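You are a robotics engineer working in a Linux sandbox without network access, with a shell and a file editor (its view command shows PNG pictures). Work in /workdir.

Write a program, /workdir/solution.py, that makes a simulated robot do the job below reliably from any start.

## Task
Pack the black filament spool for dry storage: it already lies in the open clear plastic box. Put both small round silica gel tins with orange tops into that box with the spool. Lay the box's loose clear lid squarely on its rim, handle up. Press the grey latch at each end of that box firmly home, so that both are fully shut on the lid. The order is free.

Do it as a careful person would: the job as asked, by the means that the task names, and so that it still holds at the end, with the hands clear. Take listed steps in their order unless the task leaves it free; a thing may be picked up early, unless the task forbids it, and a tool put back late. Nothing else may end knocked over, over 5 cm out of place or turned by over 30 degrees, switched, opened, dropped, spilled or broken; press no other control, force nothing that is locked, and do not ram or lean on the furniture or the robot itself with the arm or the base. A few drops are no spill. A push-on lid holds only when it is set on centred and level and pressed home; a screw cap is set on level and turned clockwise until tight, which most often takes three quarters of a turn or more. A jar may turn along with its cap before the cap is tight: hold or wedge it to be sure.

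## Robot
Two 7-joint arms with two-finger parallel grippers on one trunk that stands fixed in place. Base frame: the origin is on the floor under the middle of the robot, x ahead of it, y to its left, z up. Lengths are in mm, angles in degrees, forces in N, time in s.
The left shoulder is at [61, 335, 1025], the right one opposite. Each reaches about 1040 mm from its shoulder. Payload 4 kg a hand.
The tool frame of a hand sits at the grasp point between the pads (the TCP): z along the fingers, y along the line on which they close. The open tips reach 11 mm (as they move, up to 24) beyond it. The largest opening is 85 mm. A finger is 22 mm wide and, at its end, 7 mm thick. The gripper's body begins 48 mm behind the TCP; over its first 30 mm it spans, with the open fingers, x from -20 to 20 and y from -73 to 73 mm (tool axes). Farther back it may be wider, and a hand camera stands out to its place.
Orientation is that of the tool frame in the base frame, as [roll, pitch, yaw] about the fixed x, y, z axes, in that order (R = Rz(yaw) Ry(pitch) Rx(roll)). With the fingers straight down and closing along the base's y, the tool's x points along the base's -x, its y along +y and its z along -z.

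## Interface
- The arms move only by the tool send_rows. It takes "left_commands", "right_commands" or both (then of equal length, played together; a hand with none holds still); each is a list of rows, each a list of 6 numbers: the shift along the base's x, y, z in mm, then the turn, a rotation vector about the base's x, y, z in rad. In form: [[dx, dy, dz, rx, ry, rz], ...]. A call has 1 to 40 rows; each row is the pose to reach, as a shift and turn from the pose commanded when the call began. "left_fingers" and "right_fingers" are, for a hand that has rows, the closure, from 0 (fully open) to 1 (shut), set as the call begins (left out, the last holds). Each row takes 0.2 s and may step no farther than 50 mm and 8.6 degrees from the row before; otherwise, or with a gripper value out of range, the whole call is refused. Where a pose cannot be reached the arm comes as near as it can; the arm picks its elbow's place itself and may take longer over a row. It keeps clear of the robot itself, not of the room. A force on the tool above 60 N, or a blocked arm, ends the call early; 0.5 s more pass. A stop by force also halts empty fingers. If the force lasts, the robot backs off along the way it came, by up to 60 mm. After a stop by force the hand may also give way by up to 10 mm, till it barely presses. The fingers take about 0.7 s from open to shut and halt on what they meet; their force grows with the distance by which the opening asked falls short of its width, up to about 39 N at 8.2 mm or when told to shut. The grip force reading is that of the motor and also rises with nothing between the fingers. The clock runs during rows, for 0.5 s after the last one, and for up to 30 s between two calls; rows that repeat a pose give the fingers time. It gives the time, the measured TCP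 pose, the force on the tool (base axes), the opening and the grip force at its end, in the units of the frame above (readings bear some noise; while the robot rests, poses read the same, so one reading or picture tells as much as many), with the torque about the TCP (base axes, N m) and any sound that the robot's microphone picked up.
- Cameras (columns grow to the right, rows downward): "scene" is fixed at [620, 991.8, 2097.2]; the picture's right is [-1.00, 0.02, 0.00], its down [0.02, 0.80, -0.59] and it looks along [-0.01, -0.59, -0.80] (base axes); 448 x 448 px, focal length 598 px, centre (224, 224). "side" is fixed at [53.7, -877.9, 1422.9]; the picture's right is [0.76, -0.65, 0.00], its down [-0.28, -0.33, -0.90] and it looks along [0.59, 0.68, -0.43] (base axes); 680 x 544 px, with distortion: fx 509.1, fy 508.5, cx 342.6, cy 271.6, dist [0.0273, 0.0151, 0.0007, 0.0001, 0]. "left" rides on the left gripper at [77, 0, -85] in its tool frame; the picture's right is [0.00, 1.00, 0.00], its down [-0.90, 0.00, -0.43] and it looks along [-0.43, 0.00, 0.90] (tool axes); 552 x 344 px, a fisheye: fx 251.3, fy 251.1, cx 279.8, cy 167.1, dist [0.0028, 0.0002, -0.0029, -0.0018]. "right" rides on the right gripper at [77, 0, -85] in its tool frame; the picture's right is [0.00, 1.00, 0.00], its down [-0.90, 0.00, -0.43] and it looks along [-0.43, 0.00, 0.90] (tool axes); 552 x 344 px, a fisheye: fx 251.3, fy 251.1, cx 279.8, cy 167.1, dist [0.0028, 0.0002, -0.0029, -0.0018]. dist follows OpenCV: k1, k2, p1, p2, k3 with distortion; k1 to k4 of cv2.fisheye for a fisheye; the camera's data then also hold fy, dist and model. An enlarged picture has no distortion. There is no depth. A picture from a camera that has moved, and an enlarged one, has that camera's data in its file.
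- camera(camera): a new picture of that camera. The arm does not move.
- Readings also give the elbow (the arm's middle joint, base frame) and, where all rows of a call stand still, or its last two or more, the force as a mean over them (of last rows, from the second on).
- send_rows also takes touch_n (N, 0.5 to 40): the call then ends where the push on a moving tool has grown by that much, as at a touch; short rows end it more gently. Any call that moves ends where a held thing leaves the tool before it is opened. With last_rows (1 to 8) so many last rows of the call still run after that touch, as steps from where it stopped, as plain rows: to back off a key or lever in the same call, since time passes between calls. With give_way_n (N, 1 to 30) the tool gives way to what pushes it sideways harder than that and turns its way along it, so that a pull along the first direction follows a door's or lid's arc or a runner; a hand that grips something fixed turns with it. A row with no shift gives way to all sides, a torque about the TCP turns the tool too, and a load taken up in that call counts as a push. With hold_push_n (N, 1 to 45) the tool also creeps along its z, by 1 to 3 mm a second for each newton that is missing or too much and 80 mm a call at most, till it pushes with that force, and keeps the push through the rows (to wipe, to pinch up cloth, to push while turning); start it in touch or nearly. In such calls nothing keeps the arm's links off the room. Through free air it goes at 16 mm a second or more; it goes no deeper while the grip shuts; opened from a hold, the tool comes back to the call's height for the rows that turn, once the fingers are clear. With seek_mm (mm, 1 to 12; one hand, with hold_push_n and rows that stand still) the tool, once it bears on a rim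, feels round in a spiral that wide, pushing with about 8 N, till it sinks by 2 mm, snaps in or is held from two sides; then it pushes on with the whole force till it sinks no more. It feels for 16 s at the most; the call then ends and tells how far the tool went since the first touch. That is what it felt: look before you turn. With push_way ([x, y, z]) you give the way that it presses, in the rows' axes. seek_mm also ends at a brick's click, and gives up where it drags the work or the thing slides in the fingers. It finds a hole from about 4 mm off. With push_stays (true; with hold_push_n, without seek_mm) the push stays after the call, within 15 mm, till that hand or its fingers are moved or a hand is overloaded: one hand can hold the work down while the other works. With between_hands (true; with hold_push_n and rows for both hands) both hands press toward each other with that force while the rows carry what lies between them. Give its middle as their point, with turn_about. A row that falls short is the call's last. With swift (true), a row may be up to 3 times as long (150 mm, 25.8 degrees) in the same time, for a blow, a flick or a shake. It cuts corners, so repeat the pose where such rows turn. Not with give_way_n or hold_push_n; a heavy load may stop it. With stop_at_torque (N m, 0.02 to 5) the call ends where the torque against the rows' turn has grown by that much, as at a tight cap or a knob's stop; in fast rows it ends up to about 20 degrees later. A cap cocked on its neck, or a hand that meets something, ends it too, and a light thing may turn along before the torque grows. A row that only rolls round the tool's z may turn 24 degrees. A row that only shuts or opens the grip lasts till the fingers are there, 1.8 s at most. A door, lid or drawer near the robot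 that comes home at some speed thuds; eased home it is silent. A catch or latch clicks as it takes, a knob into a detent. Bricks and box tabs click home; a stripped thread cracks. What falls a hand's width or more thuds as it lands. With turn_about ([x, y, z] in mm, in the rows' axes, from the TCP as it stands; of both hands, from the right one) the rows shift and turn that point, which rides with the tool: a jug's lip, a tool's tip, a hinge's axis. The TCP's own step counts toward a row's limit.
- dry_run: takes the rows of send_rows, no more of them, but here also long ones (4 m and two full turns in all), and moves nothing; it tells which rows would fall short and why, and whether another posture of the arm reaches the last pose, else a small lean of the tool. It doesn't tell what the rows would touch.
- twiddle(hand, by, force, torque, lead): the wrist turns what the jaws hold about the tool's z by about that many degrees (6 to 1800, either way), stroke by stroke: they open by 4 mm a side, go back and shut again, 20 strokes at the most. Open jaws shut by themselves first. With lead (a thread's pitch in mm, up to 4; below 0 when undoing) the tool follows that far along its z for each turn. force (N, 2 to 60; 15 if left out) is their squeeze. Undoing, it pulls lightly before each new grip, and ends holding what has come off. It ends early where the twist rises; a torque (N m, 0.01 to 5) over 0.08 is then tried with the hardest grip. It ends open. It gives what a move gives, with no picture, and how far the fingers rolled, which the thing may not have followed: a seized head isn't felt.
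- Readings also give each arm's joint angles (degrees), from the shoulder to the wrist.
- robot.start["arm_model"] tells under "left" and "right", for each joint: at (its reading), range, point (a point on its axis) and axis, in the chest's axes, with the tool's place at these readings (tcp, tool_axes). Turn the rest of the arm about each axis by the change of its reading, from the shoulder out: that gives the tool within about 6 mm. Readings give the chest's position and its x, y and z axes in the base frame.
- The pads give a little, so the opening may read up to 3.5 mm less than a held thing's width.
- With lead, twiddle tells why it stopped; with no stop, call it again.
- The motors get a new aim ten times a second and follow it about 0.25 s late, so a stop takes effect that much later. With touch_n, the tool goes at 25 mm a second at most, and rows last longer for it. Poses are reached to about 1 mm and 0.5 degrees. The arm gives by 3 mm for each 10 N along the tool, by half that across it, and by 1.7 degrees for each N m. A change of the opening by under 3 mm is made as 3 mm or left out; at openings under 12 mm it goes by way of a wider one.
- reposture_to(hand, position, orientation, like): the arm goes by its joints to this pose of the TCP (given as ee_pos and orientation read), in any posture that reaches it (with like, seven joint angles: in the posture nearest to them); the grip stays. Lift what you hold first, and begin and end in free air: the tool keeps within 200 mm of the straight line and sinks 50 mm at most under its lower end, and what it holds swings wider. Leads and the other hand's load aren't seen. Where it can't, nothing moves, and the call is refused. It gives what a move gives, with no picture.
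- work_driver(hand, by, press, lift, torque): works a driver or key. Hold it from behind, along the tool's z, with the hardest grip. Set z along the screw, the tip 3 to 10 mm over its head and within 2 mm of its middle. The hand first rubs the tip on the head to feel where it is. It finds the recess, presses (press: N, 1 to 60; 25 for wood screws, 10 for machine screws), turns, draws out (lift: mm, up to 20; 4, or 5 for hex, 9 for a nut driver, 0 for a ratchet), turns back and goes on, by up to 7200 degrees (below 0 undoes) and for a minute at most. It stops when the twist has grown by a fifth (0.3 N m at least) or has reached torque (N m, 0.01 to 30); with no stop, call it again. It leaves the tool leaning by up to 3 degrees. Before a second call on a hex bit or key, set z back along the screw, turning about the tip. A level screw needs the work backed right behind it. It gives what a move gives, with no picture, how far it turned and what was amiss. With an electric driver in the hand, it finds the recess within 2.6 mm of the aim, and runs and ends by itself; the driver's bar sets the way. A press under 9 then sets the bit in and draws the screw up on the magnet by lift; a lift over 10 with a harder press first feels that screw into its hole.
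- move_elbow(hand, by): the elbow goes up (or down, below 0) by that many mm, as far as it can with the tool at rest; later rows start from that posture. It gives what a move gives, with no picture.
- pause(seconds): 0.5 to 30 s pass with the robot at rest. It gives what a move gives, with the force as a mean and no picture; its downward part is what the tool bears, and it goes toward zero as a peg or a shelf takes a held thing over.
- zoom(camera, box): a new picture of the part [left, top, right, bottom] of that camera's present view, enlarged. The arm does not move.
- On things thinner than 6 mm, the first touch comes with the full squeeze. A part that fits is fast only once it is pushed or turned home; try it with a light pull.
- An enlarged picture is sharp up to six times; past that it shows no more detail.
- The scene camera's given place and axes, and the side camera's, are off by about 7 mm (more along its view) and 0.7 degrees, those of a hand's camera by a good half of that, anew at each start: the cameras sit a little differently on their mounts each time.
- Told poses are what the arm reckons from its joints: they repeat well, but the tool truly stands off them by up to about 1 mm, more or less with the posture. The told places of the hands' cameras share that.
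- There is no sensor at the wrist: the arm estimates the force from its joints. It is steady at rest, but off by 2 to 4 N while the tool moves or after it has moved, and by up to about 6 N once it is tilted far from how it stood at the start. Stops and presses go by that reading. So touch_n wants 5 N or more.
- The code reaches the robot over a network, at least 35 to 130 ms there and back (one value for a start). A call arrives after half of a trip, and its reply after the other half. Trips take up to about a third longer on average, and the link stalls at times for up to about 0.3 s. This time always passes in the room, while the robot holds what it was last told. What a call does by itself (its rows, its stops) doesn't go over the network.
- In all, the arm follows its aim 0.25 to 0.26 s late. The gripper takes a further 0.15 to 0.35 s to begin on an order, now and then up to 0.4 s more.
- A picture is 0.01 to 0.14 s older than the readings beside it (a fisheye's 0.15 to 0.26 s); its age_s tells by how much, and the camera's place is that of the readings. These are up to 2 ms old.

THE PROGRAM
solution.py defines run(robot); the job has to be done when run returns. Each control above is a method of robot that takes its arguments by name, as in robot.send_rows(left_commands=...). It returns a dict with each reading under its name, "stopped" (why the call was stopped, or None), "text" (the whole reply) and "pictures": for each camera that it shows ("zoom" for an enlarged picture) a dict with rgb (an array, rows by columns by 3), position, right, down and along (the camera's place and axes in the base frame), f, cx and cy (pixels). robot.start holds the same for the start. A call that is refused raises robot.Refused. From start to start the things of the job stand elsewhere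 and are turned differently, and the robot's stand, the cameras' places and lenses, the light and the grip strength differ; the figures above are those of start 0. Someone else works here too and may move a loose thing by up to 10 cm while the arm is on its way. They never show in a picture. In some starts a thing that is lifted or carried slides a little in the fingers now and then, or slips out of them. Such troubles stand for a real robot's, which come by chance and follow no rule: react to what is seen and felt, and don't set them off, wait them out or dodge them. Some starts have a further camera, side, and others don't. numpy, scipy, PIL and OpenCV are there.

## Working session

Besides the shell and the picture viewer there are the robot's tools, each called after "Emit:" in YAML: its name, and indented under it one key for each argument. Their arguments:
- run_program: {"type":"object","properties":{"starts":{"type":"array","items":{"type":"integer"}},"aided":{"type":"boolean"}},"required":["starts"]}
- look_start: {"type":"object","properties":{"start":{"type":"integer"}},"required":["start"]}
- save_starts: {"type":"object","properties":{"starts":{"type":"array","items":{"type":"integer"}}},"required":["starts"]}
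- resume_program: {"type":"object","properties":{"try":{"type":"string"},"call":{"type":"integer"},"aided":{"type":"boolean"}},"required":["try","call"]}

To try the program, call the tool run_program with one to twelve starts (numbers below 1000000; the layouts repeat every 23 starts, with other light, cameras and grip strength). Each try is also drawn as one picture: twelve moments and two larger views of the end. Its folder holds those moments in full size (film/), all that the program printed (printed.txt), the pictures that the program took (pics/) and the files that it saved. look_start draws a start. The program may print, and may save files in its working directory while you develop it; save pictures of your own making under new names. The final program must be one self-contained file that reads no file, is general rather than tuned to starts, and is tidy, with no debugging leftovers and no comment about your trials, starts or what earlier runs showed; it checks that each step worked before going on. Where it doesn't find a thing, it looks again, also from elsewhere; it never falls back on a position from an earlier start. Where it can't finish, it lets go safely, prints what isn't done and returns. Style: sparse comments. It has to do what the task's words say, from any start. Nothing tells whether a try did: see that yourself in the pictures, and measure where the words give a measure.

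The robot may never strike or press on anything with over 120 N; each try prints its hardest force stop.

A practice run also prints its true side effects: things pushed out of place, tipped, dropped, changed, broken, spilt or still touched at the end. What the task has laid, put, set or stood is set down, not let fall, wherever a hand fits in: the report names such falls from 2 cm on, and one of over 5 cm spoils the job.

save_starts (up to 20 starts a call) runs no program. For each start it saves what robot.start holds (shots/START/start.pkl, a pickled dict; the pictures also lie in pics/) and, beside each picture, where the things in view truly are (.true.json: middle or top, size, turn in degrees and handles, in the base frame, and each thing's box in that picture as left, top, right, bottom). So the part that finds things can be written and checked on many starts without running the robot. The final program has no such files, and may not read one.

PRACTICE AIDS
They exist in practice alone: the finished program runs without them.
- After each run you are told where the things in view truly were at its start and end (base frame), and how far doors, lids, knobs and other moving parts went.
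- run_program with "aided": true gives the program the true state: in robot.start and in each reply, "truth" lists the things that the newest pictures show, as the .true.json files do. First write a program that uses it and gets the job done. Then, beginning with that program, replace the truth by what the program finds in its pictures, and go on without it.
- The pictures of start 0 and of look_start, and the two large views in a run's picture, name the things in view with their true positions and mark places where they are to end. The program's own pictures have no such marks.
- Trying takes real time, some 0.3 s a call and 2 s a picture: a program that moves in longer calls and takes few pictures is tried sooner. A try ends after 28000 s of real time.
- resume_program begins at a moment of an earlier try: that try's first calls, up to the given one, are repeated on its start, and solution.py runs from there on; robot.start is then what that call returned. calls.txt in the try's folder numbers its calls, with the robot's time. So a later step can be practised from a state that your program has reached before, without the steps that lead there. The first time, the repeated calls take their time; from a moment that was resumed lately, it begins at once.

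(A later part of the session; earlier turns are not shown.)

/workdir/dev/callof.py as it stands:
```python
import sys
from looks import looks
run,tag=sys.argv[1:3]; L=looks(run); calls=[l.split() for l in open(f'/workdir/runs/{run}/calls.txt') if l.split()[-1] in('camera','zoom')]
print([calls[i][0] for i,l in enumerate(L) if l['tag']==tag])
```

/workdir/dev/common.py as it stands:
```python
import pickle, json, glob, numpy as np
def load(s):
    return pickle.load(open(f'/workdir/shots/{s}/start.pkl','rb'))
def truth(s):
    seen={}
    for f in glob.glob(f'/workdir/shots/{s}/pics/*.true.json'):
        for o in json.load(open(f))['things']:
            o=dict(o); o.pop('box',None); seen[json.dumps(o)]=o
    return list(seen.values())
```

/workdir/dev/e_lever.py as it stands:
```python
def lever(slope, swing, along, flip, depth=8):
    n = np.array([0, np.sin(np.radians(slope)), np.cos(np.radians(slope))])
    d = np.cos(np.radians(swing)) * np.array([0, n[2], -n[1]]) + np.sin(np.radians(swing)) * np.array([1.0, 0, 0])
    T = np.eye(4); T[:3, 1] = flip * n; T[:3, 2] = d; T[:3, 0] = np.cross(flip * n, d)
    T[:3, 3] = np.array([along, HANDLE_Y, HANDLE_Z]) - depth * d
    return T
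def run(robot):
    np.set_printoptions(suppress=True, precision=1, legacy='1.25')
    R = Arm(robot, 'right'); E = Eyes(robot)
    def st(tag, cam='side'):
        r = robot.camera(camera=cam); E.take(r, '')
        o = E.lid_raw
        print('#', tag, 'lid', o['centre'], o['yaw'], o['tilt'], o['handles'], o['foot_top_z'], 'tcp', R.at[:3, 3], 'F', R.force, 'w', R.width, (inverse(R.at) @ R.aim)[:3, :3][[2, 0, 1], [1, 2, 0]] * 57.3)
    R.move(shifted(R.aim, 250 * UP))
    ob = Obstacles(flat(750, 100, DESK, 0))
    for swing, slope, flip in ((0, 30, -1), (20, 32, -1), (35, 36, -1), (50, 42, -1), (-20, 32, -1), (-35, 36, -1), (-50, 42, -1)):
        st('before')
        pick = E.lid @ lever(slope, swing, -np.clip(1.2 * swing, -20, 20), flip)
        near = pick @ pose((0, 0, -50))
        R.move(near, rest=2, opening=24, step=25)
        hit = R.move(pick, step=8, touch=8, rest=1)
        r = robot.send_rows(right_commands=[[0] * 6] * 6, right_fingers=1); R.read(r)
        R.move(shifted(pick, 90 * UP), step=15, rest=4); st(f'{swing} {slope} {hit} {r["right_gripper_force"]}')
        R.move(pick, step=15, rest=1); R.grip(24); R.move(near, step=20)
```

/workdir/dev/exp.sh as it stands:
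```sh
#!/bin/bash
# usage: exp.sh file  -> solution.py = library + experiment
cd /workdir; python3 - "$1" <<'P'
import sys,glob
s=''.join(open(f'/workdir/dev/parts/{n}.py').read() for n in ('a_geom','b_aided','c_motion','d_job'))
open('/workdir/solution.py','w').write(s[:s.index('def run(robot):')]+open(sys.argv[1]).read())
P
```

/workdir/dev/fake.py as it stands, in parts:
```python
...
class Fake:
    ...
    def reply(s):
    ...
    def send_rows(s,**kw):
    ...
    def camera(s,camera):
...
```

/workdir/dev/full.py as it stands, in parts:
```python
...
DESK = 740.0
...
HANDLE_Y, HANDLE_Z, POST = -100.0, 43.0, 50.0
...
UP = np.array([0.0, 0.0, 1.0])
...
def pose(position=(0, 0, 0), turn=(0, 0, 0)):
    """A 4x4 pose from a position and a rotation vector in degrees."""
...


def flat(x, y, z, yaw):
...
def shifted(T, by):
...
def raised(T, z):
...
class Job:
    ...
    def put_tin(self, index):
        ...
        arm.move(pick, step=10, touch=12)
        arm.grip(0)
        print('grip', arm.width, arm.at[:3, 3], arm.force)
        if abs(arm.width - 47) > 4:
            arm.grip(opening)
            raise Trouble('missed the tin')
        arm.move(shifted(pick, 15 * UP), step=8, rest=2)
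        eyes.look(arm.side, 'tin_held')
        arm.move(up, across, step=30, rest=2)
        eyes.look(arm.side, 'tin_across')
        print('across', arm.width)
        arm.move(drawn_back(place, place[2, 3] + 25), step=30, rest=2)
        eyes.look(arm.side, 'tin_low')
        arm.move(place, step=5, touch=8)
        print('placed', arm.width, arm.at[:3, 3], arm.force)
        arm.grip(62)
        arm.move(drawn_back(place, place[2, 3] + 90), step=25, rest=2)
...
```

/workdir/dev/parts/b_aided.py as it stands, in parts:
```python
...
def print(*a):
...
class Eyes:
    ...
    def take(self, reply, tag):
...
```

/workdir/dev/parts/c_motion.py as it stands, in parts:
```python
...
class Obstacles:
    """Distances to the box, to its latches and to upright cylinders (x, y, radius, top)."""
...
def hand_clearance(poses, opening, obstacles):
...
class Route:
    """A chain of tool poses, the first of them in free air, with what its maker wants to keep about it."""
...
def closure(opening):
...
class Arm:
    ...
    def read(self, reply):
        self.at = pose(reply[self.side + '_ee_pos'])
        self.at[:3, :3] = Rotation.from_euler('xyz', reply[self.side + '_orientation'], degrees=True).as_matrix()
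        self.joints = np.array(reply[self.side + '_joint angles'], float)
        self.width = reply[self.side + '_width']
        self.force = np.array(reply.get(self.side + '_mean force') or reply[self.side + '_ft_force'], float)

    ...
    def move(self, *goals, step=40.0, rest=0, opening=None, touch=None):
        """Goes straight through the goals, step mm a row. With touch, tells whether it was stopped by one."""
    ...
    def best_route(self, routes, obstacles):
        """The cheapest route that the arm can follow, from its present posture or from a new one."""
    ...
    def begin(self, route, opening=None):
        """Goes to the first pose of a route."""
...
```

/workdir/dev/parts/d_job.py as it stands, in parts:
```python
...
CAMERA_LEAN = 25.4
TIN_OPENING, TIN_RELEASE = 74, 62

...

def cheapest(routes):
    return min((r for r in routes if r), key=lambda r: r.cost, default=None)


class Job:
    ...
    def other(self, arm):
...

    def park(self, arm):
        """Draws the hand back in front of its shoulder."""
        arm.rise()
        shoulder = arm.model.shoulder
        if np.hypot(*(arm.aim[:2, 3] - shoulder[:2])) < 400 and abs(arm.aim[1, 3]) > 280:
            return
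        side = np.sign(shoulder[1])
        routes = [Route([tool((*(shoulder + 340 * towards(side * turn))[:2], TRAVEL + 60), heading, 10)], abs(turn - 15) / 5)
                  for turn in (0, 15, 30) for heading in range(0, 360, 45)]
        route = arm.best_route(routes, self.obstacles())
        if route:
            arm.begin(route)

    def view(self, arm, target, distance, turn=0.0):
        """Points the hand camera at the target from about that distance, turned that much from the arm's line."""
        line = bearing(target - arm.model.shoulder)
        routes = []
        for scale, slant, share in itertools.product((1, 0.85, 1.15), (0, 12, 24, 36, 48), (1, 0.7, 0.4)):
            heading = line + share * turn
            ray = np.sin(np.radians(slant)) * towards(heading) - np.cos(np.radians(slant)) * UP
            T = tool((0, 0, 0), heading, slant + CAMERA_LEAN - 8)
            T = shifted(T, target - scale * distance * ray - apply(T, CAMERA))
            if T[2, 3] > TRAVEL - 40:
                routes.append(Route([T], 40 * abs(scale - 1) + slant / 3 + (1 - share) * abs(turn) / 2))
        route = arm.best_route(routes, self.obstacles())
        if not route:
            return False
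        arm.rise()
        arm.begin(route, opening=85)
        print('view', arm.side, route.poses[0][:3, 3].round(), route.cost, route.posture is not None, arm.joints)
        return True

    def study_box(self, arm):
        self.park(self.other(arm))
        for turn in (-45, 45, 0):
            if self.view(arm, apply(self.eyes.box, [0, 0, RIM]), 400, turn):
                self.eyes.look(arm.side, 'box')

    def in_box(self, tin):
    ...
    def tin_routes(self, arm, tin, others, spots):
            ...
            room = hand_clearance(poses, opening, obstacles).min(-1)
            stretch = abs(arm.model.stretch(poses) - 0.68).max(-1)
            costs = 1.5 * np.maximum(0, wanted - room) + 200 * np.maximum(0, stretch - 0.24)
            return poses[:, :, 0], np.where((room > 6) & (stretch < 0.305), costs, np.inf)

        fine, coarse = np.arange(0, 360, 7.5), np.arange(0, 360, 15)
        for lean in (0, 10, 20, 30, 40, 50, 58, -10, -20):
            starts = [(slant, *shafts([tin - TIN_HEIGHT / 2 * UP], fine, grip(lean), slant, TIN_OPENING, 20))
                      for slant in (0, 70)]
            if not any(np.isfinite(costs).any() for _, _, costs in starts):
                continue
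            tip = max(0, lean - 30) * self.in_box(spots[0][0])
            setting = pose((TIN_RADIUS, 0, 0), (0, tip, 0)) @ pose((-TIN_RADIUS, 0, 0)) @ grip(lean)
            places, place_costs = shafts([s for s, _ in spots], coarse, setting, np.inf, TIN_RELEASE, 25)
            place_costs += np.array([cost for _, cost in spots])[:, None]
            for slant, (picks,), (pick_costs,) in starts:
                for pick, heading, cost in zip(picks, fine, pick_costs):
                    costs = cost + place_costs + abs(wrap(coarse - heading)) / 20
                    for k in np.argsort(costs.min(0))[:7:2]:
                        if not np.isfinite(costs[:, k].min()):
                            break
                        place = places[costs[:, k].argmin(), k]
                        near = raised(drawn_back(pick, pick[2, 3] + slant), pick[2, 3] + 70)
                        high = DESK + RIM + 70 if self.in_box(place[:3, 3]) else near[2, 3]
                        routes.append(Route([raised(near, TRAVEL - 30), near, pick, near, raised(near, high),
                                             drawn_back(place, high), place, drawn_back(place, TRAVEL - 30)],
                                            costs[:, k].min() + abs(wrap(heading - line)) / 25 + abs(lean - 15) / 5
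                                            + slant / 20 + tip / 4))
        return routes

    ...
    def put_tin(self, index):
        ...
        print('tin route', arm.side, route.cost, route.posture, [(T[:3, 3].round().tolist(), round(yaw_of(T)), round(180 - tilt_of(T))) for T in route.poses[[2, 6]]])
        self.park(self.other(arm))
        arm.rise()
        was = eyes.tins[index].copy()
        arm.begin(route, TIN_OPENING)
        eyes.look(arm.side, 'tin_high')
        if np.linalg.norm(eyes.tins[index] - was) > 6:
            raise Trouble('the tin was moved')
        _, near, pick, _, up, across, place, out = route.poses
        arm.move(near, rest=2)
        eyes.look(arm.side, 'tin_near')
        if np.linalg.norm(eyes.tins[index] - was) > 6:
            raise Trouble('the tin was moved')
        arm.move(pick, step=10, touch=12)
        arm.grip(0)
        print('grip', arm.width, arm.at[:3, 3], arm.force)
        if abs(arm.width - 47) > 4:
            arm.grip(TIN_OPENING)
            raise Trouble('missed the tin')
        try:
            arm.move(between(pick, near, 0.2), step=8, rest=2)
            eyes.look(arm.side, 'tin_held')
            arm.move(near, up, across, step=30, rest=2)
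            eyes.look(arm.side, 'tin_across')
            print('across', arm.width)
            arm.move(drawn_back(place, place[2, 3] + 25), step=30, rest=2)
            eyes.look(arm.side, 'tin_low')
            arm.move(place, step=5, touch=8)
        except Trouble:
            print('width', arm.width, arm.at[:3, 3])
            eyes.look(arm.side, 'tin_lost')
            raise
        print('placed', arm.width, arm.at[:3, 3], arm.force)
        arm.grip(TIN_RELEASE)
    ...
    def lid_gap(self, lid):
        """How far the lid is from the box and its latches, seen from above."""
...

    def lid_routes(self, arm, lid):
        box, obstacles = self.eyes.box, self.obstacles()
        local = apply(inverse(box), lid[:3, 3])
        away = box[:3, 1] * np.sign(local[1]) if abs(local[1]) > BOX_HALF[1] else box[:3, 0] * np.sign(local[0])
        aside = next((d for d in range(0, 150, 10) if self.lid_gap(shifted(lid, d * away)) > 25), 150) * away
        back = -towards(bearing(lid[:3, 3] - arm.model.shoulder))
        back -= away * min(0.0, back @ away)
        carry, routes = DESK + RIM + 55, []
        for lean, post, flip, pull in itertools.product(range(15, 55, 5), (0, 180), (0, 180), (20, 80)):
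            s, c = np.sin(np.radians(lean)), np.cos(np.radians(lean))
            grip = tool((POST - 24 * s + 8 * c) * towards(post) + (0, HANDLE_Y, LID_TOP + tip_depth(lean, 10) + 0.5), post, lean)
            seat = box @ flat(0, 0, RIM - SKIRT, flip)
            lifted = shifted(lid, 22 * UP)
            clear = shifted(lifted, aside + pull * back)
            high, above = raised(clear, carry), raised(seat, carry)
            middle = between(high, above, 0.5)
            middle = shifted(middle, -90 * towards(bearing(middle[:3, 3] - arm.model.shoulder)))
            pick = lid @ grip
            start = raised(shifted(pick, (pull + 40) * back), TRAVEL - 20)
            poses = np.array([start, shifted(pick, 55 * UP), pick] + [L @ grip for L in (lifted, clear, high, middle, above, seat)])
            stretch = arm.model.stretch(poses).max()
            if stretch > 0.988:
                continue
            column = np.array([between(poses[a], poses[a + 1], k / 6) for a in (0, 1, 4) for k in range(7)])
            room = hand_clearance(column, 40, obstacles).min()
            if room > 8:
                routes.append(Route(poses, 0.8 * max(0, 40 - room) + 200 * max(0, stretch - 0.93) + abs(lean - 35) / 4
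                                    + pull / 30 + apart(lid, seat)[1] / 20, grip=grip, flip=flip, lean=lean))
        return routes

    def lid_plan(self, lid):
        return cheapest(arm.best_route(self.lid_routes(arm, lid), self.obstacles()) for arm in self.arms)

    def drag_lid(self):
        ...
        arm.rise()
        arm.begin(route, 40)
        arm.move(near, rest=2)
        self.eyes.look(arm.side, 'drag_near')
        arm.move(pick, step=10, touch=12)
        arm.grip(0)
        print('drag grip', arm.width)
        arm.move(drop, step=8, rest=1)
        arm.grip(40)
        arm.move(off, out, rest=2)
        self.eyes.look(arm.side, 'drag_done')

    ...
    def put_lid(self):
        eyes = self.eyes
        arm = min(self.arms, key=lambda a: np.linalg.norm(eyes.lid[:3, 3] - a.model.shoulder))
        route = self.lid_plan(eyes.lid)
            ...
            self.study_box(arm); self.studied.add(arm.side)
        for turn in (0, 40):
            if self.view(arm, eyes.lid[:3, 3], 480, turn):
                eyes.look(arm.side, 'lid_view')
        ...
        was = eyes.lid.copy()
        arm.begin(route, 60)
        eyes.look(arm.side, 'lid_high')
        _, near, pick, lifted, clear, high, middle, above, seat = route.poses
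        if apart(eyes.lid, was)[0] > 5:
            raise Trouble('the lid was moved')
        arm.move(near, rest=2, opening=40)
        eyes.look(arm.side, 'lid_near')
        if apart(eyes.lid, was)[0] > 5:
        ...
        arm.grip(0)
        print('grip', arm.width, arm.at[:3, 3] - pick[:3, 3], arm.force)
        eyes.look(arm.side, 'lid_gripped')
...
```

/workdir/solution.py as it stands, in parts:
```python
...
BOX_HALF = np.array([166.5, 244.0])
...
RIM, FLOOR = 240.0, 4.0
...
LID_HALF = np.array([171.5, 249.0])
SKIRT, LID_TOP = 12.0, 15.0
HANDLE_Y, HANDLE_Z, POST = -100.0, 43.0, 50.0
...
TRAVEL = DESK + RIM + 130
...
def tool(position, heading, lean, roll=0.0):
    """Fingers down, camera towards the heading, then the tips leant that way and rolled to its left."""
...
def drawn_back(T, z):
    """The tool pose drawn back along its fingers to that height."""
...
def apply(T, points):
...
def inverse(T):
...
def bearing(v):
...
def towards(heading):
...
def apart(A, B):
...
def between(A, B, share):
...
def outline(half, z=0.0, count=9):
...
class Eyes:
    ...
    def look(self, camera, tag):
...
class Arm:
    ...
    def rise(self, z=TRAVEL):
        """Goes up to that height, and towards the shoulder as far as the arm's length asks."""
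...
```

Emit:
resume_program:
  try: "runs/014_start12"
  call: 61
  aided: true

```text
start 12: the program ran to its end; ended at 245 s after 64 calls; force stops 0; side effects: none; picture: runs/017_start12/film.png
truly, at the start (base frame, mm): silica gel tin middle [530.0, 450.0, 751.0], turned -90.0 degrees; low storage box top [750.0, 100.0, 744.0], turned 0.0 degrees; silica gel tin middle [536.0, 253.0, 751.0], turned -153.0 degrees; low storage box lid middle [730.0, -400.0, 765.0], turned -90.0 degrees; low storage box rim top [750.0, 100.0, 980.0], turned 0.0 degrees; low storage box front latch middle [750.0, -182.0, 950.0], turned to 70.0 degrees (shut 0.0, open 70.0); low storage box back latch middle [750.0, 382.0, 950.0], turned to 70.0 degrees (shut 0.0, open 70.0)
truly, at the end (base frame, mm): silica gel tin middle [726.0, 226.0, 755.0], turned -90.0 degrees; low storage box top [750.0, 100.0, 744.0], turned 0.0 degrees; silica gel tin middle [824.0, 201.0, 755.0], turned 165.0 degrees; low storage box lid middle [732.0, -395.0, 765.0], turned -88.0 degrees; low storage box rim top [750.0, 100.0, 980.0], turned 0.0 degrees; low storage box front latch middle [750.0, -182.0, 950.0], turned to 70.0 degrees (shut 0.0, open 70.0); low storage box back latch middle [750.0, 382.0, 950.0], turned to 70.0 degrees (shut 0.0, open 70.0); middle desk unit top drawer middle [728.0, -418.0, 627.0], slid to 0.0 (shut 0.0, open 400.0); middle desk unit fourth drawer middle [728.0, -418.0, 525.0], slid to 0.0 (shut 0.0, open 400.0); brass nozzle middle [1012.0, -460.0, 757.0], turned -99.0 degrees; brass nozzle middle [1012.0, -484.0, 757.0], turned -105.0 degrees; bed spring middle [1014.0, -461.0, 884.0], turned -97.0 degrees; bed spring middle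 [1013.0, -487.0, 884.0], turned -87.0 degrees; bed spring middle [1013.0, -514.0, 884.0], turned -87.0 degrees; model tyre middle [1023.0, -472.0, 818.0], turned -95.0 degrees; model tyre middle [1026.0, -519.0, 818.0], turned -106.0 degrees
truly, parts that move: low storage box front latch turns from 0 (shut) to 70 (open) degrees: 70 at the start, 70 to 70 on the way, 70 at the end; low storage box back latch turns from 0 (shut) to 70 (open) degrees: 70 at the start, 70 to 70 on the way, 70 at the end; middle desk unit top drawer slides from 0 (shut) to 400 (open) mm: 0 at the start, 0 to 0 on the way, 0 at the end; middle desk unit fourth drawer slides from 0 (shut) to 400 (open) mm: 0 at the start, 0 to 0 on the way, 0 at the end; portal printer power switch slides from 0 (shut) to 14 (open) mm: 0 at the start, 0 to 0 on the way, 0 at the end; left desk unit top drawer slides from 0 (shut) to 400 (open) mm: 0 at the start, 0 to 0 on the way, 0 at the end; middle desk unit middle drawer slides from 0 (shut) to 400 (open) mm: 0 at the start, 0 to 0 on the way, 0 at the end; left desk unit fourth drawer slides from 0 (shut) to 400 (open) mm: 0 at the start, 0 to 0 on the way, 0 at the end
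# before lid [730.0, -400.0, 765.0] -90.0 0 [[630.0, -400.0, 783.0]] [740.0, 790.0] tcp [ 629.9 -442.5 1088.5] F [ 0.6 -0.3 -0.4] w 40.3 [-0.   0.2 -0.2]
# 0 30 False 19.7 lid [729.0, -400.0, 848.0] -90.0 4 [[631.0, -400.0, 874.0]] [805.0, 892.0] tcp [ 623.7 -400.2  876.9] F [ 0.5 -0.5 -6.5] w 9.6 [-0.  -0.1 -0.3]
# before lid [730.0, -399.0, 765.0] -90.0 0 [[630.0, -400.0, 783.0]] [740.0, 790.0] tcp [ 580.3 -400.3  811.7] F [ 0.9 -1.7  0.4] w 23.9 [ 0.2  0.1 -0.5]
# 20 32 False 20.2 lid [729.0, -401.0, 849.0] -89.0 4 [[631.0, -402.0, 874.0]] [806.0, 892.0] tcp [ 624.  -377.3  877.6] F [ 1.4  0.3 -6.5] w 9.6 [ 0.1  0.  -0.5]
# before lid [730.0, -400.0, 765.0] -90.0 0 [[630.0, -401.0, 783.0]] [740.0, 790.0] tcp [ 583.7 -359.   811.4] F [ 1.1  0.1 -1.3] w 23.9 [ 0.2 -0.1 -0.3]
# 35 36 False 19.6 lid [729.0, -400.0, 848.0] -89.0 4 [[631.0, -401.0, 874.0]] [805.0, 892.0] tcp [ 625.  -375.5  877. ] F [ 1.4 -1.5 -5.7] w 9.6 [ 0.2  0.3 -0.2]
# before lid [730.0, -399.0, 765.0] -89.0 0 [[630.0, -400.0, 783.0]] [740.0, 790.0] tcp [ 591.9 -347.3  809.9] F [ 1.5 -1.5 -0.1] w 23.9 [-0.   0.  -0.2]
# 50 42 False 19.5 lid [728.0, -401.0, 844.0] -90.0 6 [[631.0, -400.0, 872.0]] [790.0, 899.0] tcp [ 625.8 -375.5  875.5] F [ 0.6 -1.3 -5. ] w 9.9 [ 0.2 -0.  -0.3]
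# before lid [730.0, -399.0, 765.0] -90.0 0 [[631.0, -400.0, 783.0]] [740.0, 790.0] tcp [ 601.  -337.2  807.9] F [ 1.4  0.8 -2.2] w 23.7 [-0.1  0.1 -0.1]
# -20 32 False 19.8 lid [729.0, -398.0, 846.0] -89.0 5 [[631.0, -400.0, 873.0]] [799.0, 893.0] tcp [ 623.6 -421.8  876.5] F [-0.1 -1.3 -2.5] w 9.6 [ 0.9  0.  -0.3]
# before lid [731.0, -398.0, 765.0] -89.0 0 [[631.0, -400.0, 783.0]] [740.0, 790.0] tcp [ 583.5 -439.5  811.4] F [-0.2 -1.8 -1.4] w 24.4 [ 0.1  0.1 -0.3]
# -35 36 False 20.3 lid [730.0, -397.0, 848.0] -88.0 4 [[631.0, -399.0, 873.0]] [808.0, 889.0] tcp [ 625.6 -425.1  876.1] F [-0.7 -2.8 -6. ] w 9.6 [ 0.   0.1 -0.2]
# before lid [731.0, -396.0, 765.0] -88.0 0 [[631.0, -399.0, 783.0]] [740.0, 790.0] tcp [ 593.  -453.9  811.1] F [ 0.2 -2.7 -0.1] w 24.4 [-0.2  0.1 -0.4]
# -50 42 False 19.7 lid [730.0, -396.0, 849.0] -88.0 3 [[631.0, -399.0, 872.0]] [809.0, 888.0] tcp [ 627.8 -426.2  875.4] F [-1.3 -3.4 -5. ] w 9.9 [ 0.1 -0.1 -0.2]
```

```bash
cd /workdir; python3 dev/callof.py 014_start13 lid_view; python3 - <<'P'
s=open('dev/e_lever.py').read()
s=s[:s.index('def run(robot):')]+'''def run(robot):
    np.set_printoptions(suppress=True, precision=1, legacy='1.25')
    R = Arm(robot, 'right'); E = Eyes(robot)
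    def st(tag, cam='side'):
        r = robot.camera(camera=cam); E.take(r, '')
        o = E.lid_raw
        print('#', tag, 'lid', o['centre'], o['yaw'], o['tilt'], o['handles'], o['foot_top_z'], 'tcp', R.at[:3, 3], 'F', R.force, 'w', R.width)
    ob = Obstacles(flat(750, 150, DESK, 0))
    mirror = flat(0, 2 * HANDLE_Y, 0, 180)
    first = True
    for slope, depth, grip in ((34, -6, 0), (34, -6, 8), (37, -2, 8), (33, -8, 8), (42, 2, 8)):
        st('before')
        picks = [E.lid @ mirror @ lever(slope, 0, 0, flip, depth) for flip in (1, -1)]
        if first:
            route = R.best_route([Route([raised(p @ pose((0, 0, -50)), 1050), p @ pose((0, 0, -50)), p], k=k) for k, p in enumerate(picks)], ob)
            R.begin(route, 18); first = False
        pick = picks[route.k]
        near = pick @ pose((0, 0, -50))
        R.move(near, rest=2, opening=18, step=25)
        hit = R.move(pick, step=8, touch=6, rest=1)
        print('# at', hit, R.at[:3, 3] - pick[:3, 3], R.force)
        r = robot.send_rows(right_commands=[[0] * 6] * 7, right_fingers=closure(grip)); R.read(r)
        base = R.aim
        R.move(shifted(base, 90 * UP), step=15, rest=4); st(f'{slope} {depth} {r["right_gripper_force"]}')
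        R.move(shifted(base, (-60, 0, 200)), shifted(base, (0, 0, 90)), step=20, rest=10); st('  shaken')
        robot.camera(camera='right')
        R.move(base, step=15, rest=1); R.grip(18); R.move(near, step=20)
'''
open('dev/e_rev.py','w').write(s)
P
dev/exp.sh dev/e_rev.py
```

```text
['66', '68']
```

Emit:
resume_program:
  try: "runs/014_start13"
  call: 66
  aided: true

```text
start 13: the program crashed; ended at 180 s after 23 calls; force stops 1, the hardest at 60 N; side effects: box low lid is still touched; picture: runs/018_start13/film.png
truly, at the start (base frame, mm): silica gel tin middle [530.0, 500.0, 751.0], turned -90.0 degrees; low storage box top [750.0, 150.0, 744.0], turned 0.0 degrees; silica gel tin middle [530.0, 430.0, 751.0], turned -90.0 degrees; low storage box lid middle [720.0, -330.0, 765.0], turned 83.0 degrees; low storage box rim top [750.0, 150.0, 980.0], turned 0.0 degrees; low storage box front latch middle [750.0, -132.0, 950.0], turned to 70.0 degrees (shut 0.0, open 70.0); low storage box back latch middle [750.0, 432.0, 950.0], turned to 70.0 degrees (shut 0.0, open 70.0)
truly, at the end (base frame, mm): silica gel tin middle [750.0, 301.0, 755.0], turned -105.0 degrees; low storage box top [750.0, 150.0, 744.0], turned 0.0 degrees; silica gel tin middle [801.0, 224.0, 755.0], turned -76.0 degrees; low storage box lid middle [756.0, -322.0, 824.0], turned 87.0 degrees; low storage box rim top [750.0, 150.0, 980.0], turned 0.0 degrees; low storage box front latch middle [750.0, -132.0, 950.0], turned to 70.0 degrees (shut 0.0, open 70.0); low storage box back latch middle [750.0, 432.0, 950.0], turned to 70.0 degrees (shut 0.0, open 70.0); bed spring middle [1017.0, -410.0, 884.0], turned -98.0 degrees; bed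 spring middle [1016.0, -436.0, 884.0], turned -88.0 degrees; shaft coupler middle [1020.0, -413.0, 949.0], turned -91.0 degrees; model tyre middle [1027.0, -420.0, 818.0], turned -97.0 degrees; bed spring middle [1016.0, -463.0, 884.0], turned -89.0 degrees; shaft coupler middle [1022.0, -447.0, 949.0], turned -108.0 degrees; model tyre middle [1028.0, -468.0, 818.0], turned -108.0 degrees; orange organiser second row left drawer middle [1057.0, -447.0, 886.0], slid to -0.0 (shut 0.0, open 80.0); orange organiser third row left drawer middle [1057.0, -447.0, 824.0], slid to 0.3 (shut 0.0, open 80.0)
truly, parts that move: low storage box front latch turns from 0 (shut) to 70 (open) degrees: 70 at the start, 70 to 70 on the way, 70 at the end; low storage box back latch turns from 0 (shut) to 70 (open) degrees: 70 at the start, 70 to 70 on the way, 70 at the end; left desk unit top drawer slides from 0 (shut) to 400 (open) mm: 0 at the start, 0 to 0 on the way, 0 at the end; left desk unit fourth drawer slides from 0 (shut) to 400 (open) mm: 0 at the start, 0 to 0 on the way, 0 at the end; orange organiser top row left drawer slides from 0 (shut) to 80 (open) mm: 0 at the start, 0 to 0 on the way, 0 at the end; orange organiser second row left drawer slides from 0 (shut) to 80 (open) mm: 0 at the start, 0 to 0 on the way, -0 at the end; middle desk unit top drawer slides from 0 (shut) to 400 (open) mm: 0 at the start, 0 to 0 on the way, 0 at the end; middle desk unit fourth drawer slides from 0 (shut) to 400 (open) mm: 0 at the start, 0 to 0 on the way, 0 at the end
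# before lid [720.0, -330.0, 765.0] 83.0 0 [[819.0, -343.0, 783.0]] [740.0, 790.0] tcp [ 670.9 -330.2 1115.4] F [-0.5  0.3  3.1] w 85.1
# at True [-2.3  1.   4.8] [-2.6 -1.1  2.3]
# 34 -6 41.8 lid [728.0, -331.0, 836.0] 83.0 13 [[821.0, -343.0, 875.0]] [754.0, 918.0] tcp [ 821.8 -342.2  874.2] F [-1.9 -1.9 -3.3] w 9.6
#   shaken lid [729.0, -331.0, 834.0] 83.0 14 [[821.0, -343.0, 876.0]] [749.0, 920.0] tcp [ 822.1 -342.3  874.4] F [-1.8 -2.3 -1.4] w 9.6
# before lid [722.0, -329.0, 765.0] 82.0 0 [[821.0, -343.0, 783.0]] [740.0, 790.0] tcp [ 782.7 -337.4  807.9] F [ 0.4 -1.9  1.6] w 18.9
# at True [-7.   1.1  5.1] [-1.5 -2.6  2.8]
# 34 -6 25.9 lid [730.0, -333.0, 828.0] 84.0 16 [[821.0, -344.0, 873.0]] [732.0, 925.0] tcp [ 819.  -343.1  873.9] F [-1.9 -3.  -2.1] w 9.6
#   shaken lid [746.0, -332.0, 835.0] 87.0 17 [[836.0, -338.0, 881.0]] [739.0, 931.0] tcp [ 827.7 -338.2  885.9] F [12.7 -2.1  5.7] w 10.4
Traceback (most recent call last):
  File "solution.py", line 888, in run
    R.move(base, step=15, rest=1); R.grip(18); R.move(near, step=20)
    ~~~~~~^^^^^^^^^^^^^^^^^^^^^^^
  File "solution.py", line 361, in move
    raise Trouble(f"the {self.side} arm stopped short: {reply['stopped'] or 'out of reach'}")
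<run_path>.Trouble: the right arm stopped short: stopped in row 4 (right hand): the force on the tool passed its limit at 60 N (the readings are from after the stop); the commanded pose is now the measured one
```

```bash
cd /workdir; python3 - <<'P'
p='dev/parts/d_job.py'; s=open(p).read()
a=s.index("    def lid_routes(self, arm, lid):"); b=s.index("    def lid_plan(self, lid):")
s=s[:a]+'''    def lid_routes(self, arm, lid):
        box, obstacles = self.eyes.box, self.obstacles()
        local = apply(inverse(box), lid[:3, 3])
        away = box[:3, 1] * np.sign(local[1]) if abs(local[1]) > BOX_HALF[1] else box[:3, 0] * np.sign(local[0])
        aside = next((d for d in range(0, 150, 10) if self.lid_gap(shifted(lid, d * away)) > 25), 150) * away
        back = -towards(bearing(lid[:3, 3] - arm.model.shoulder))
        back -= away * min(0.0, back @ away)
        carry, routes = DESK + RIM + 55, []
        for swing, upper, flip, pull in itertools.product(range(-50, 51, 10), (1, -1), (0, 180), (20, 70)):
            slope = 26 + 0.0048 * swing ** 2
            hold, pick = pinch(slope, swing, upper), lid @ pinch(slope + 4, swing, upper)
            seat = box @ flat(0, 0, RIM - SKIRT, flip)
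            lifted = shifted(lid, 22 * UP)
            clear = shifted(lifted, aside + pull * back)
            high, above = raised(clear, carry), raised(seat, carry)
            middle = between(high, above, 0.5)
            middle = shifted(middle, -70 * towards(bearing(middle[:3, 3] - arm.model.shoulder)))
            near = pick @ pose((0, 0, -50))
            poses = np.array([raised(near, TRAVEL - 20), near, pick] + [L @ hold for L in (lifted, clear, high, middle, above, seat)]
                             + [seat @ pinch(slope + 4, swing, upper) @ pose((0, 0, -50))])
            stretch = abs(arm.model.stretch(poses) - 0.68).max()
            if stretch > 0.3:
                continue
            column = np.array([between(poses[a], poses[a + 1], k / 6) for a in (0, 1, 4) for k in range(7)])
            room = hand_clearance(column, LID_OPENING, obstacles).min()
            if room > 10:
                routes.append(Route(poses, 0.8 * max(0, 40 - room) + 200 * max(0, stretch - 0.24) + swing ** 2 / 120
                                    + pull / 30 + apart(lid, seat)[1] / 20, hold=hold, flip=flip, lean=(swing, upper)))
        return routes

'''+s[b:]
s=s.replace('''def cheapest(routes):''','''def pinch(slope, swing, upper):
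    """In the lid's frame: one finger under the handle and one over it, reaching in from the short end."""
    T = pose(turn=(-slope, 0, 0)) @ pose(turn=(0, 0, -swing)) @ pose(turn=(-90, 0, 0)) @ pose(turn=(0, 0, 90 * (upper + 1)))
    return shifted(T, (-np.clip(1.2 * swing, -20, 20), HANDLE_Y, HANDLE_Z) - 8 * T[:3, 2])


def cheapest(routes):''')
s=s.replace("TIN_OPENING, TIN_RELEASE = 74, 62","TIN_OPENING, TIN_RELEASE, LID_OPENING = 74, 62, 24")
s=s.replace("arm.begin(route, 60)","arm.begin(route, LID_OPENING)").replace("lifted, clear, high, middle, above, seat = route.poses","lifted, clear, high, middle, above, seat, out = route.poses")
s=s.replace("arm.move(near, rest=2, opening=40)\n        eyes.look(arm.side, 'lid_near')","arm.move(near, rest=2)\n        eyes.look(arm.side, 'lid_near')")
s=s.replace("        arm.grip(40)\n        self.lidded = True\n        arm.move(arm.aim @ pose((0, 0, -70)), step=20, rest=2)","        out = arm.aim @ inverse(route.poses[-2]) @ out\n        arm.move(out @ pose((0, 0, 50)), step=5)\n        arm.grip(LID_OPENING)\n        self.lidded = True\n        arm.move(out, step=15, rest=2)")
s=s.replace("        print('grip', arm.width, arm.at[:3, 3] - pick[:3, 3], arm.force)","        print('#grip', arm.side, route.lean, route.flip, arm.width, arm.squeeze)")
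s=s.replace("        for turn in (0, 40):\n            if self.view(arm, eyes.lid[:3, 3], 480, turn):","        for turn in (0,):\n            if self.view(arm, eyes.lid[:3, 3], 480, turn):")
# tins: never swing out over the desk's edge while holding
s=s.replace("for slant in (0, 70)]","for slant in ((0,) if self.in_box(spots[0][0]) else (0, 70))]")
s=s.replace('''                        high = DESK + RIM + 70 if self.in_box(place[:3, 3]) else near[2, 3]
                        routes.append(Route([raised(near, TRAVEL - 30), near, pick, near, raised(near, high),
''','''                        high = DESK + RIM + 60 if self.in_box(place[:3, 3]) else pick[2, 3] + 12
                        routes.append(Route([raised(near, TRAVEL - 30), near, pick, shifted(pick, 12 * UP), raised(pick, high),
''')
s=s.replace("_, near, pick, _, up, across, place, out = route.poses","_, near, pick, lifted, up, across, place, out = route.poses")
s=s.replace("arm.move(between(pick, near, 0.2), step=8, rest=2)","arm.move(lifted, step=8, rest=2)").replace("arm.move(near, up, across, step=30, rest=2)","arm.move(up, across, step=30, rest=2)")
s=s.replace("arm.move(drawn_back(place, place[2, 3] + 25), step=30, rest=2)","arm.move(drawn_back(place, min(across[2, 3], place[2, 3] + 25)), step=30, rest=2)")
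open(p,'w').write(s)
p='dev/parts/c_motion.py'; s=open(p).read()
s=s.replace("        self.width = reply[self.side + '_width']\n","        self.width, self.squeeze = reply[self.side + '_width'], reply.get(self.side + '_gripper_force')\n")
open(p,'w').write(s)
P
cat dev/parts/{a_geom,b_aided,c_motion,d_job}.py > solution.py
cd dev; python3 - <<'P'
import fake, numpy as np
S=fake.S
exec(open('e_lever.py').read().split('def run')[0].replace('HANDLE_Y','S.HANDLE_Y').replace('HANDLE_Z','S.HANDLE_Z'))
print(np.abs(S.pinch(30,20,1)-lever(30,20,-20,1)).max(), np.abs(S.pinch(30,20,-1)-lever(30,20,-20,-1)).max())
P
timeout 550 python3 fake.py 0 4 8 9 10 11 14 2>&1 | grep -E '^(=====|tin route|lid route|TROU|cpu|drag|Trace|.*Error)' | cut -c1-200
```

```text
7.105427357601002e-15 7.105427357601002e-15
===== 0
tin route left 8.424875550163621 None [([580.0, 491.0, 768.0], 15, 20), ([821.0, 224.0, 772.0], 15, 20)]
tin route left 12.976902791359766 None [([576.0, 278.0, 768.0], -30, 30), ([870.0, 178.0, 772.0], -30, 30)]
lid route right 25.356731802002408 [-29.32  19.84 -53.7  114.64 -81.17 -48.08 -10.05] (20, -1) 0 [[634.0, -360.0, 1090.0], [634.0, -360.0, 812.0], [674.0, -377.0, 787.0], [673.0, -377.0, 809.0], [653.
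cpu 6.849535226821899 robot 165.79999999999916
===== 4
tin route left 19.250698224216883 [ -73.98    4.18    1.37   96.79    9.67   81.71 -106.27] [([94.0, 658.0, 767.0], 180, 10), ([373.0, 619.0, 771.0], 180, 10)]
tin route left 66.60975268110897 [-114.31    7.21    3.27  121.9   135.67  -92.69  -39.32] [([185.0, 560.0, 764.0], -8, 58), ([482.0, 656.0, 782.0], 15, 30)]
lid route left 18.82526930679437 [ 35.13  25.06   2.93  96.54  81.14  35.89 -33.3 ] (30, -1) 0 [[699.0, 133.0, 1090.0], [699.0, 133.0, 811.0], [742.0, 140.0, 787.0], [742.0, 140.0, 808.0], [741.0, 125
cpu 6.537970066070557 robot 160.59999999999917
===== 8
tin route left 6.106154571582243 None [([528.0, 496.0, 768.0], 60, 20), ([747.0, 297.0, 772.0], 45, 20)]
tin route left 7.177029020693199 None [([526.0, 428.0, 768.0], 30, 20), ([796.0, 227.0, 772.0], -30, 20)]
lid route right 36.22883762074025 None (40, 1) 0 [[569.0, -270.0, 1090.0], [569.0, -270.0, 810.0], [597.0, -305.0, 787.0], [597.0, -305.0, 808.0], [577.0, -325.0, 808.0], [577.0, -325.0, 1081.0], [555
cpu 6.978954553604126 robot 162.9999999999992
===== 9
tin route left 19.25985737986539 [ -74.11    4.15    1.22   96.8     9.69   81.73 -106.3 ] [([94.0, 658.0, 767.0], 180, 10), ([373.0, 619.0, 771.0], 180, 10)]
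tin route right 23.978480130547105 None [([276.0, 482.0, 766.0], 90, 50), ([382.0, 376.0, 766.0], 90, 50)]
TROUBLE not in the box yet
tin route left 49.23041655368839 [ -18.19   15.91  -64.8   113.44 -126.7   -96.08   42.95] [([380.0, 376.0, 766.0], 75, 50), ([460.0, 674.0, 780.0], 75, 30)]
lid route left 19.250322513194845 [ 35.34  25.05   3.18  96.63 -98.82 -35.8  146.57] (30, -1) 0 [[699.0, 133.0, 1090.0], [699.0, 133.0, 811.0], [742.0, 140.0, 787.0], [742.0, 140.0, 808.0], [741.0, 12
cpu 10.942768573760986 robot 192.79999999999825
===== 10
tin route left 8.364849404704955 None [([573.0, 529.0, 768.0], 30, 20), ([796.0, 273.0, 772.0], 30, 20)]
tin route left 19.70266241339795 None [([583.0, 315.0, 768.0], -30, 30), ([845.0, 228.0, 772.0], -30, 30)]
lid route right 22.371606001539533 [-18.    20.96 -50.33 112.34 -84.86 -54.26 -11.04] (20, -1) 0 [[634.0, -310.0, 1090.0], [634.0, -310.0, 812.0], [674.0, -327.0, 787.0], [673.0, -327.0, 809.0], [653.
cpu 6.80086088180542 robot 160.1999999999993
===== 11
tin route right 43.29374522332445 None [([229.0, 529.0, 764.0], 105, 58), ([382.0, 373.0, 764.0], 90, 58)]
TROUBLE not in the box yet
tin route left 42.6971860046977 [ -46.     14.17  -78.37  103.81 -139.5   -89.32   57.42] [([381.0, 377.0, 768.0], 82, 30), ([442.0, 719.0, 772.0], 90, 30)]
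tin route left 20.356017163825292 [-86.82   5.24   4.94  98.19 -15.81  89.6  131.21] [([138.0, 610.0, 768.0], -38, 20), ([439.0, 587.0, 772.0], -45, 20)]
lid route left 12.666666666666668 None (30, -1) 0 [[699.0, 133.0, 1090.0], [699.0, 133.0, 811.0], [742.0, 140.0, 787.0], [742.0, 140.0, 808.0], [741.0, 125.0, 808.0], [741.0, 125.0, 1081.0], [570.0, 2
cpu 17.00985813140869 robot 182.7999999999986
===== 14
tin route left 18.82867740782501 [ -73.63    5.08    2.18   95.74    9.16   82.99 -113.09] [([94.0, 658.0, 767.0], -173, 10), ([373.0, 619.0, 771.0], 180, 10)]
tin route right 21.00958393800721 None [([244.0, 502.0, 766.0], 105, 50), ([350.0, 396.0, 766.0], 105, 50)]
TROUBLE not in the box yet
tin route left 42.20670557877206 [ -36.69   14.78  -73.52  108.43 -136.02  -96.48   43.81] [([348.0, 397.0, 767.0], 90, 40), ([407.0, 687.0, 777.0], 90, 30)]
lid route left 19.41547026884019 [ 34.84  25.05   2.44  96.6  -98.58 -36.08 146.51] (30, -1) 0 [[699.0, 133.0, 1090.0], [699.0, 133.0, 811.0], [742.0, 140.0, 787.0], [742.0, 140.0, 808.0], [741.0, 125
cpu 11.182729721069336 robot 194.19999999999817
```

```bash
cd /workdir; python3 - <<'P'
p='dev/parts/d_job.py'; s=open(p).read()
a=s.index("    def park(self, arm):"); b=s.index("    def view(self, arm, target")
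s=s[:a]+'''    def make_way(self, route, load=((0, 0, 0),)):
        """Takes the other hand out of the way of this route, and of a load given in the tool's frame."""
        arm, worker = self.other(route.arm), route.arm
        chain = [worker.aim, *route.poses]
        chain = [between(A, B, k / 4) for A, B in zip(chain, chain[1:]) for k in range(1, 5)]
        wrists = np.array([apply(T, (0, 0, -worker.model.hand_length)) for T in chain])
        points = np.concatenate([apply(T, [(0, 0, -140), *load]) for T in chain]
                                + [wrists + s * (worker.model.shoulder + 250 * UP - wrists) for s in (0, 0.25, 0.5)])

        def room(T):
            return np.linalg.norm(apply(T, [(0, 0, -d) for d in (0, 100, 200, 290)])[:, None] - points, axis=-1).min()

        if room(arm.aim) > 250:
            return
        arm.rise()
        shoulder = arm.model.shoulder
        places = [tool((*(shoulder + radius * towards(np.sign(shoulder[1]) * turn))[:2], TRAVEL + 80), heading, 10)
                  for radius in (340, 440, 540) for turn in (0, 20, 40, 60) for heading in range(0, 360, 60)]
        way = arm.best_route([Route([T], max(0, 290 - room(T)) + apart(arm.aim, T)[0] / 80 + apart(arm.aim, T)[1] / 30)
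                              for T in places], self.obstacles())
        print('#park', arm.side, way and (way.poses[0][:3, 3].round(), room(way.poses[0]).round(), way.posture is not None))
        if way:
            arm.begin(way)

'''+s[b:]
s=s.replace("        self.park(self.other(arm))\n        for turn in (-45, 45, 0):","        for turn in (-45, 45, 0):")
s=s.replace("        arm.rise()\n        arm.begin(route, opening=85)","        self.make_way(route)\n        arm.rise()\n        arm.begin(route, opening=85)")
s=s.replace("        self.park(self.other(arm))\n        arm.rise()\n        was = eyes.lid.copy()","        self.make_way(route, apply(inverse(route.hold), outline(LID_HALF - 100, count=3)))\n        arm.rise()\n        was = eyes.lid.copy()")
s=s.replace("self.park(self.other(arm))","self.make_way(route)")
open(p,'w').write(s)
P
cat dev/parts/{a_geom,b_aided,c_motion,d_job}.py > solution.py
cd dev; timeout 550 python3 fake.py 0 2 9 11 14 2>&1 | grep -E '^(=====|#park|TROU|cpu|drag|Trace|.*Error)' | cut -c1-200
```

```text
===== 0
#park right (array([ 403., -334., 1190.]), 317.0, True)
#park left (array([ 321.,  554., 1190.]), 345.0, False)
cpu 5.984938621520996 robot 162.99999999999915
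===== 2
#park right (array([ 403., -334., 1190.]), 313.0, True)
#park left (array([ 473.,  486., 1190.]), 315.0, False)
cpu 7.601098537445068 robot 168.39999999999898
===== 9
TROUBLE not in the box yet
#park right (array([ 404., -333., 1190.]), 485.0, False)
cpu 10.110631465911865 robot 180.79999999999865
===== 11
#park left (array([ 277.,  715., 1190.]), 315.0, True)
TROUBLE not in the box yet
#park right (array([ 404., -334., 1190.]), 368.0, True)
cpu 16.17665386199951 robot 184.59999999999815
===== 14
TROUBLE not in the box yet
#park right (array([ 404., -334., 1190.]), 534.0, False)
cpu 10.604920148849487 robot 181.99999999999858
```

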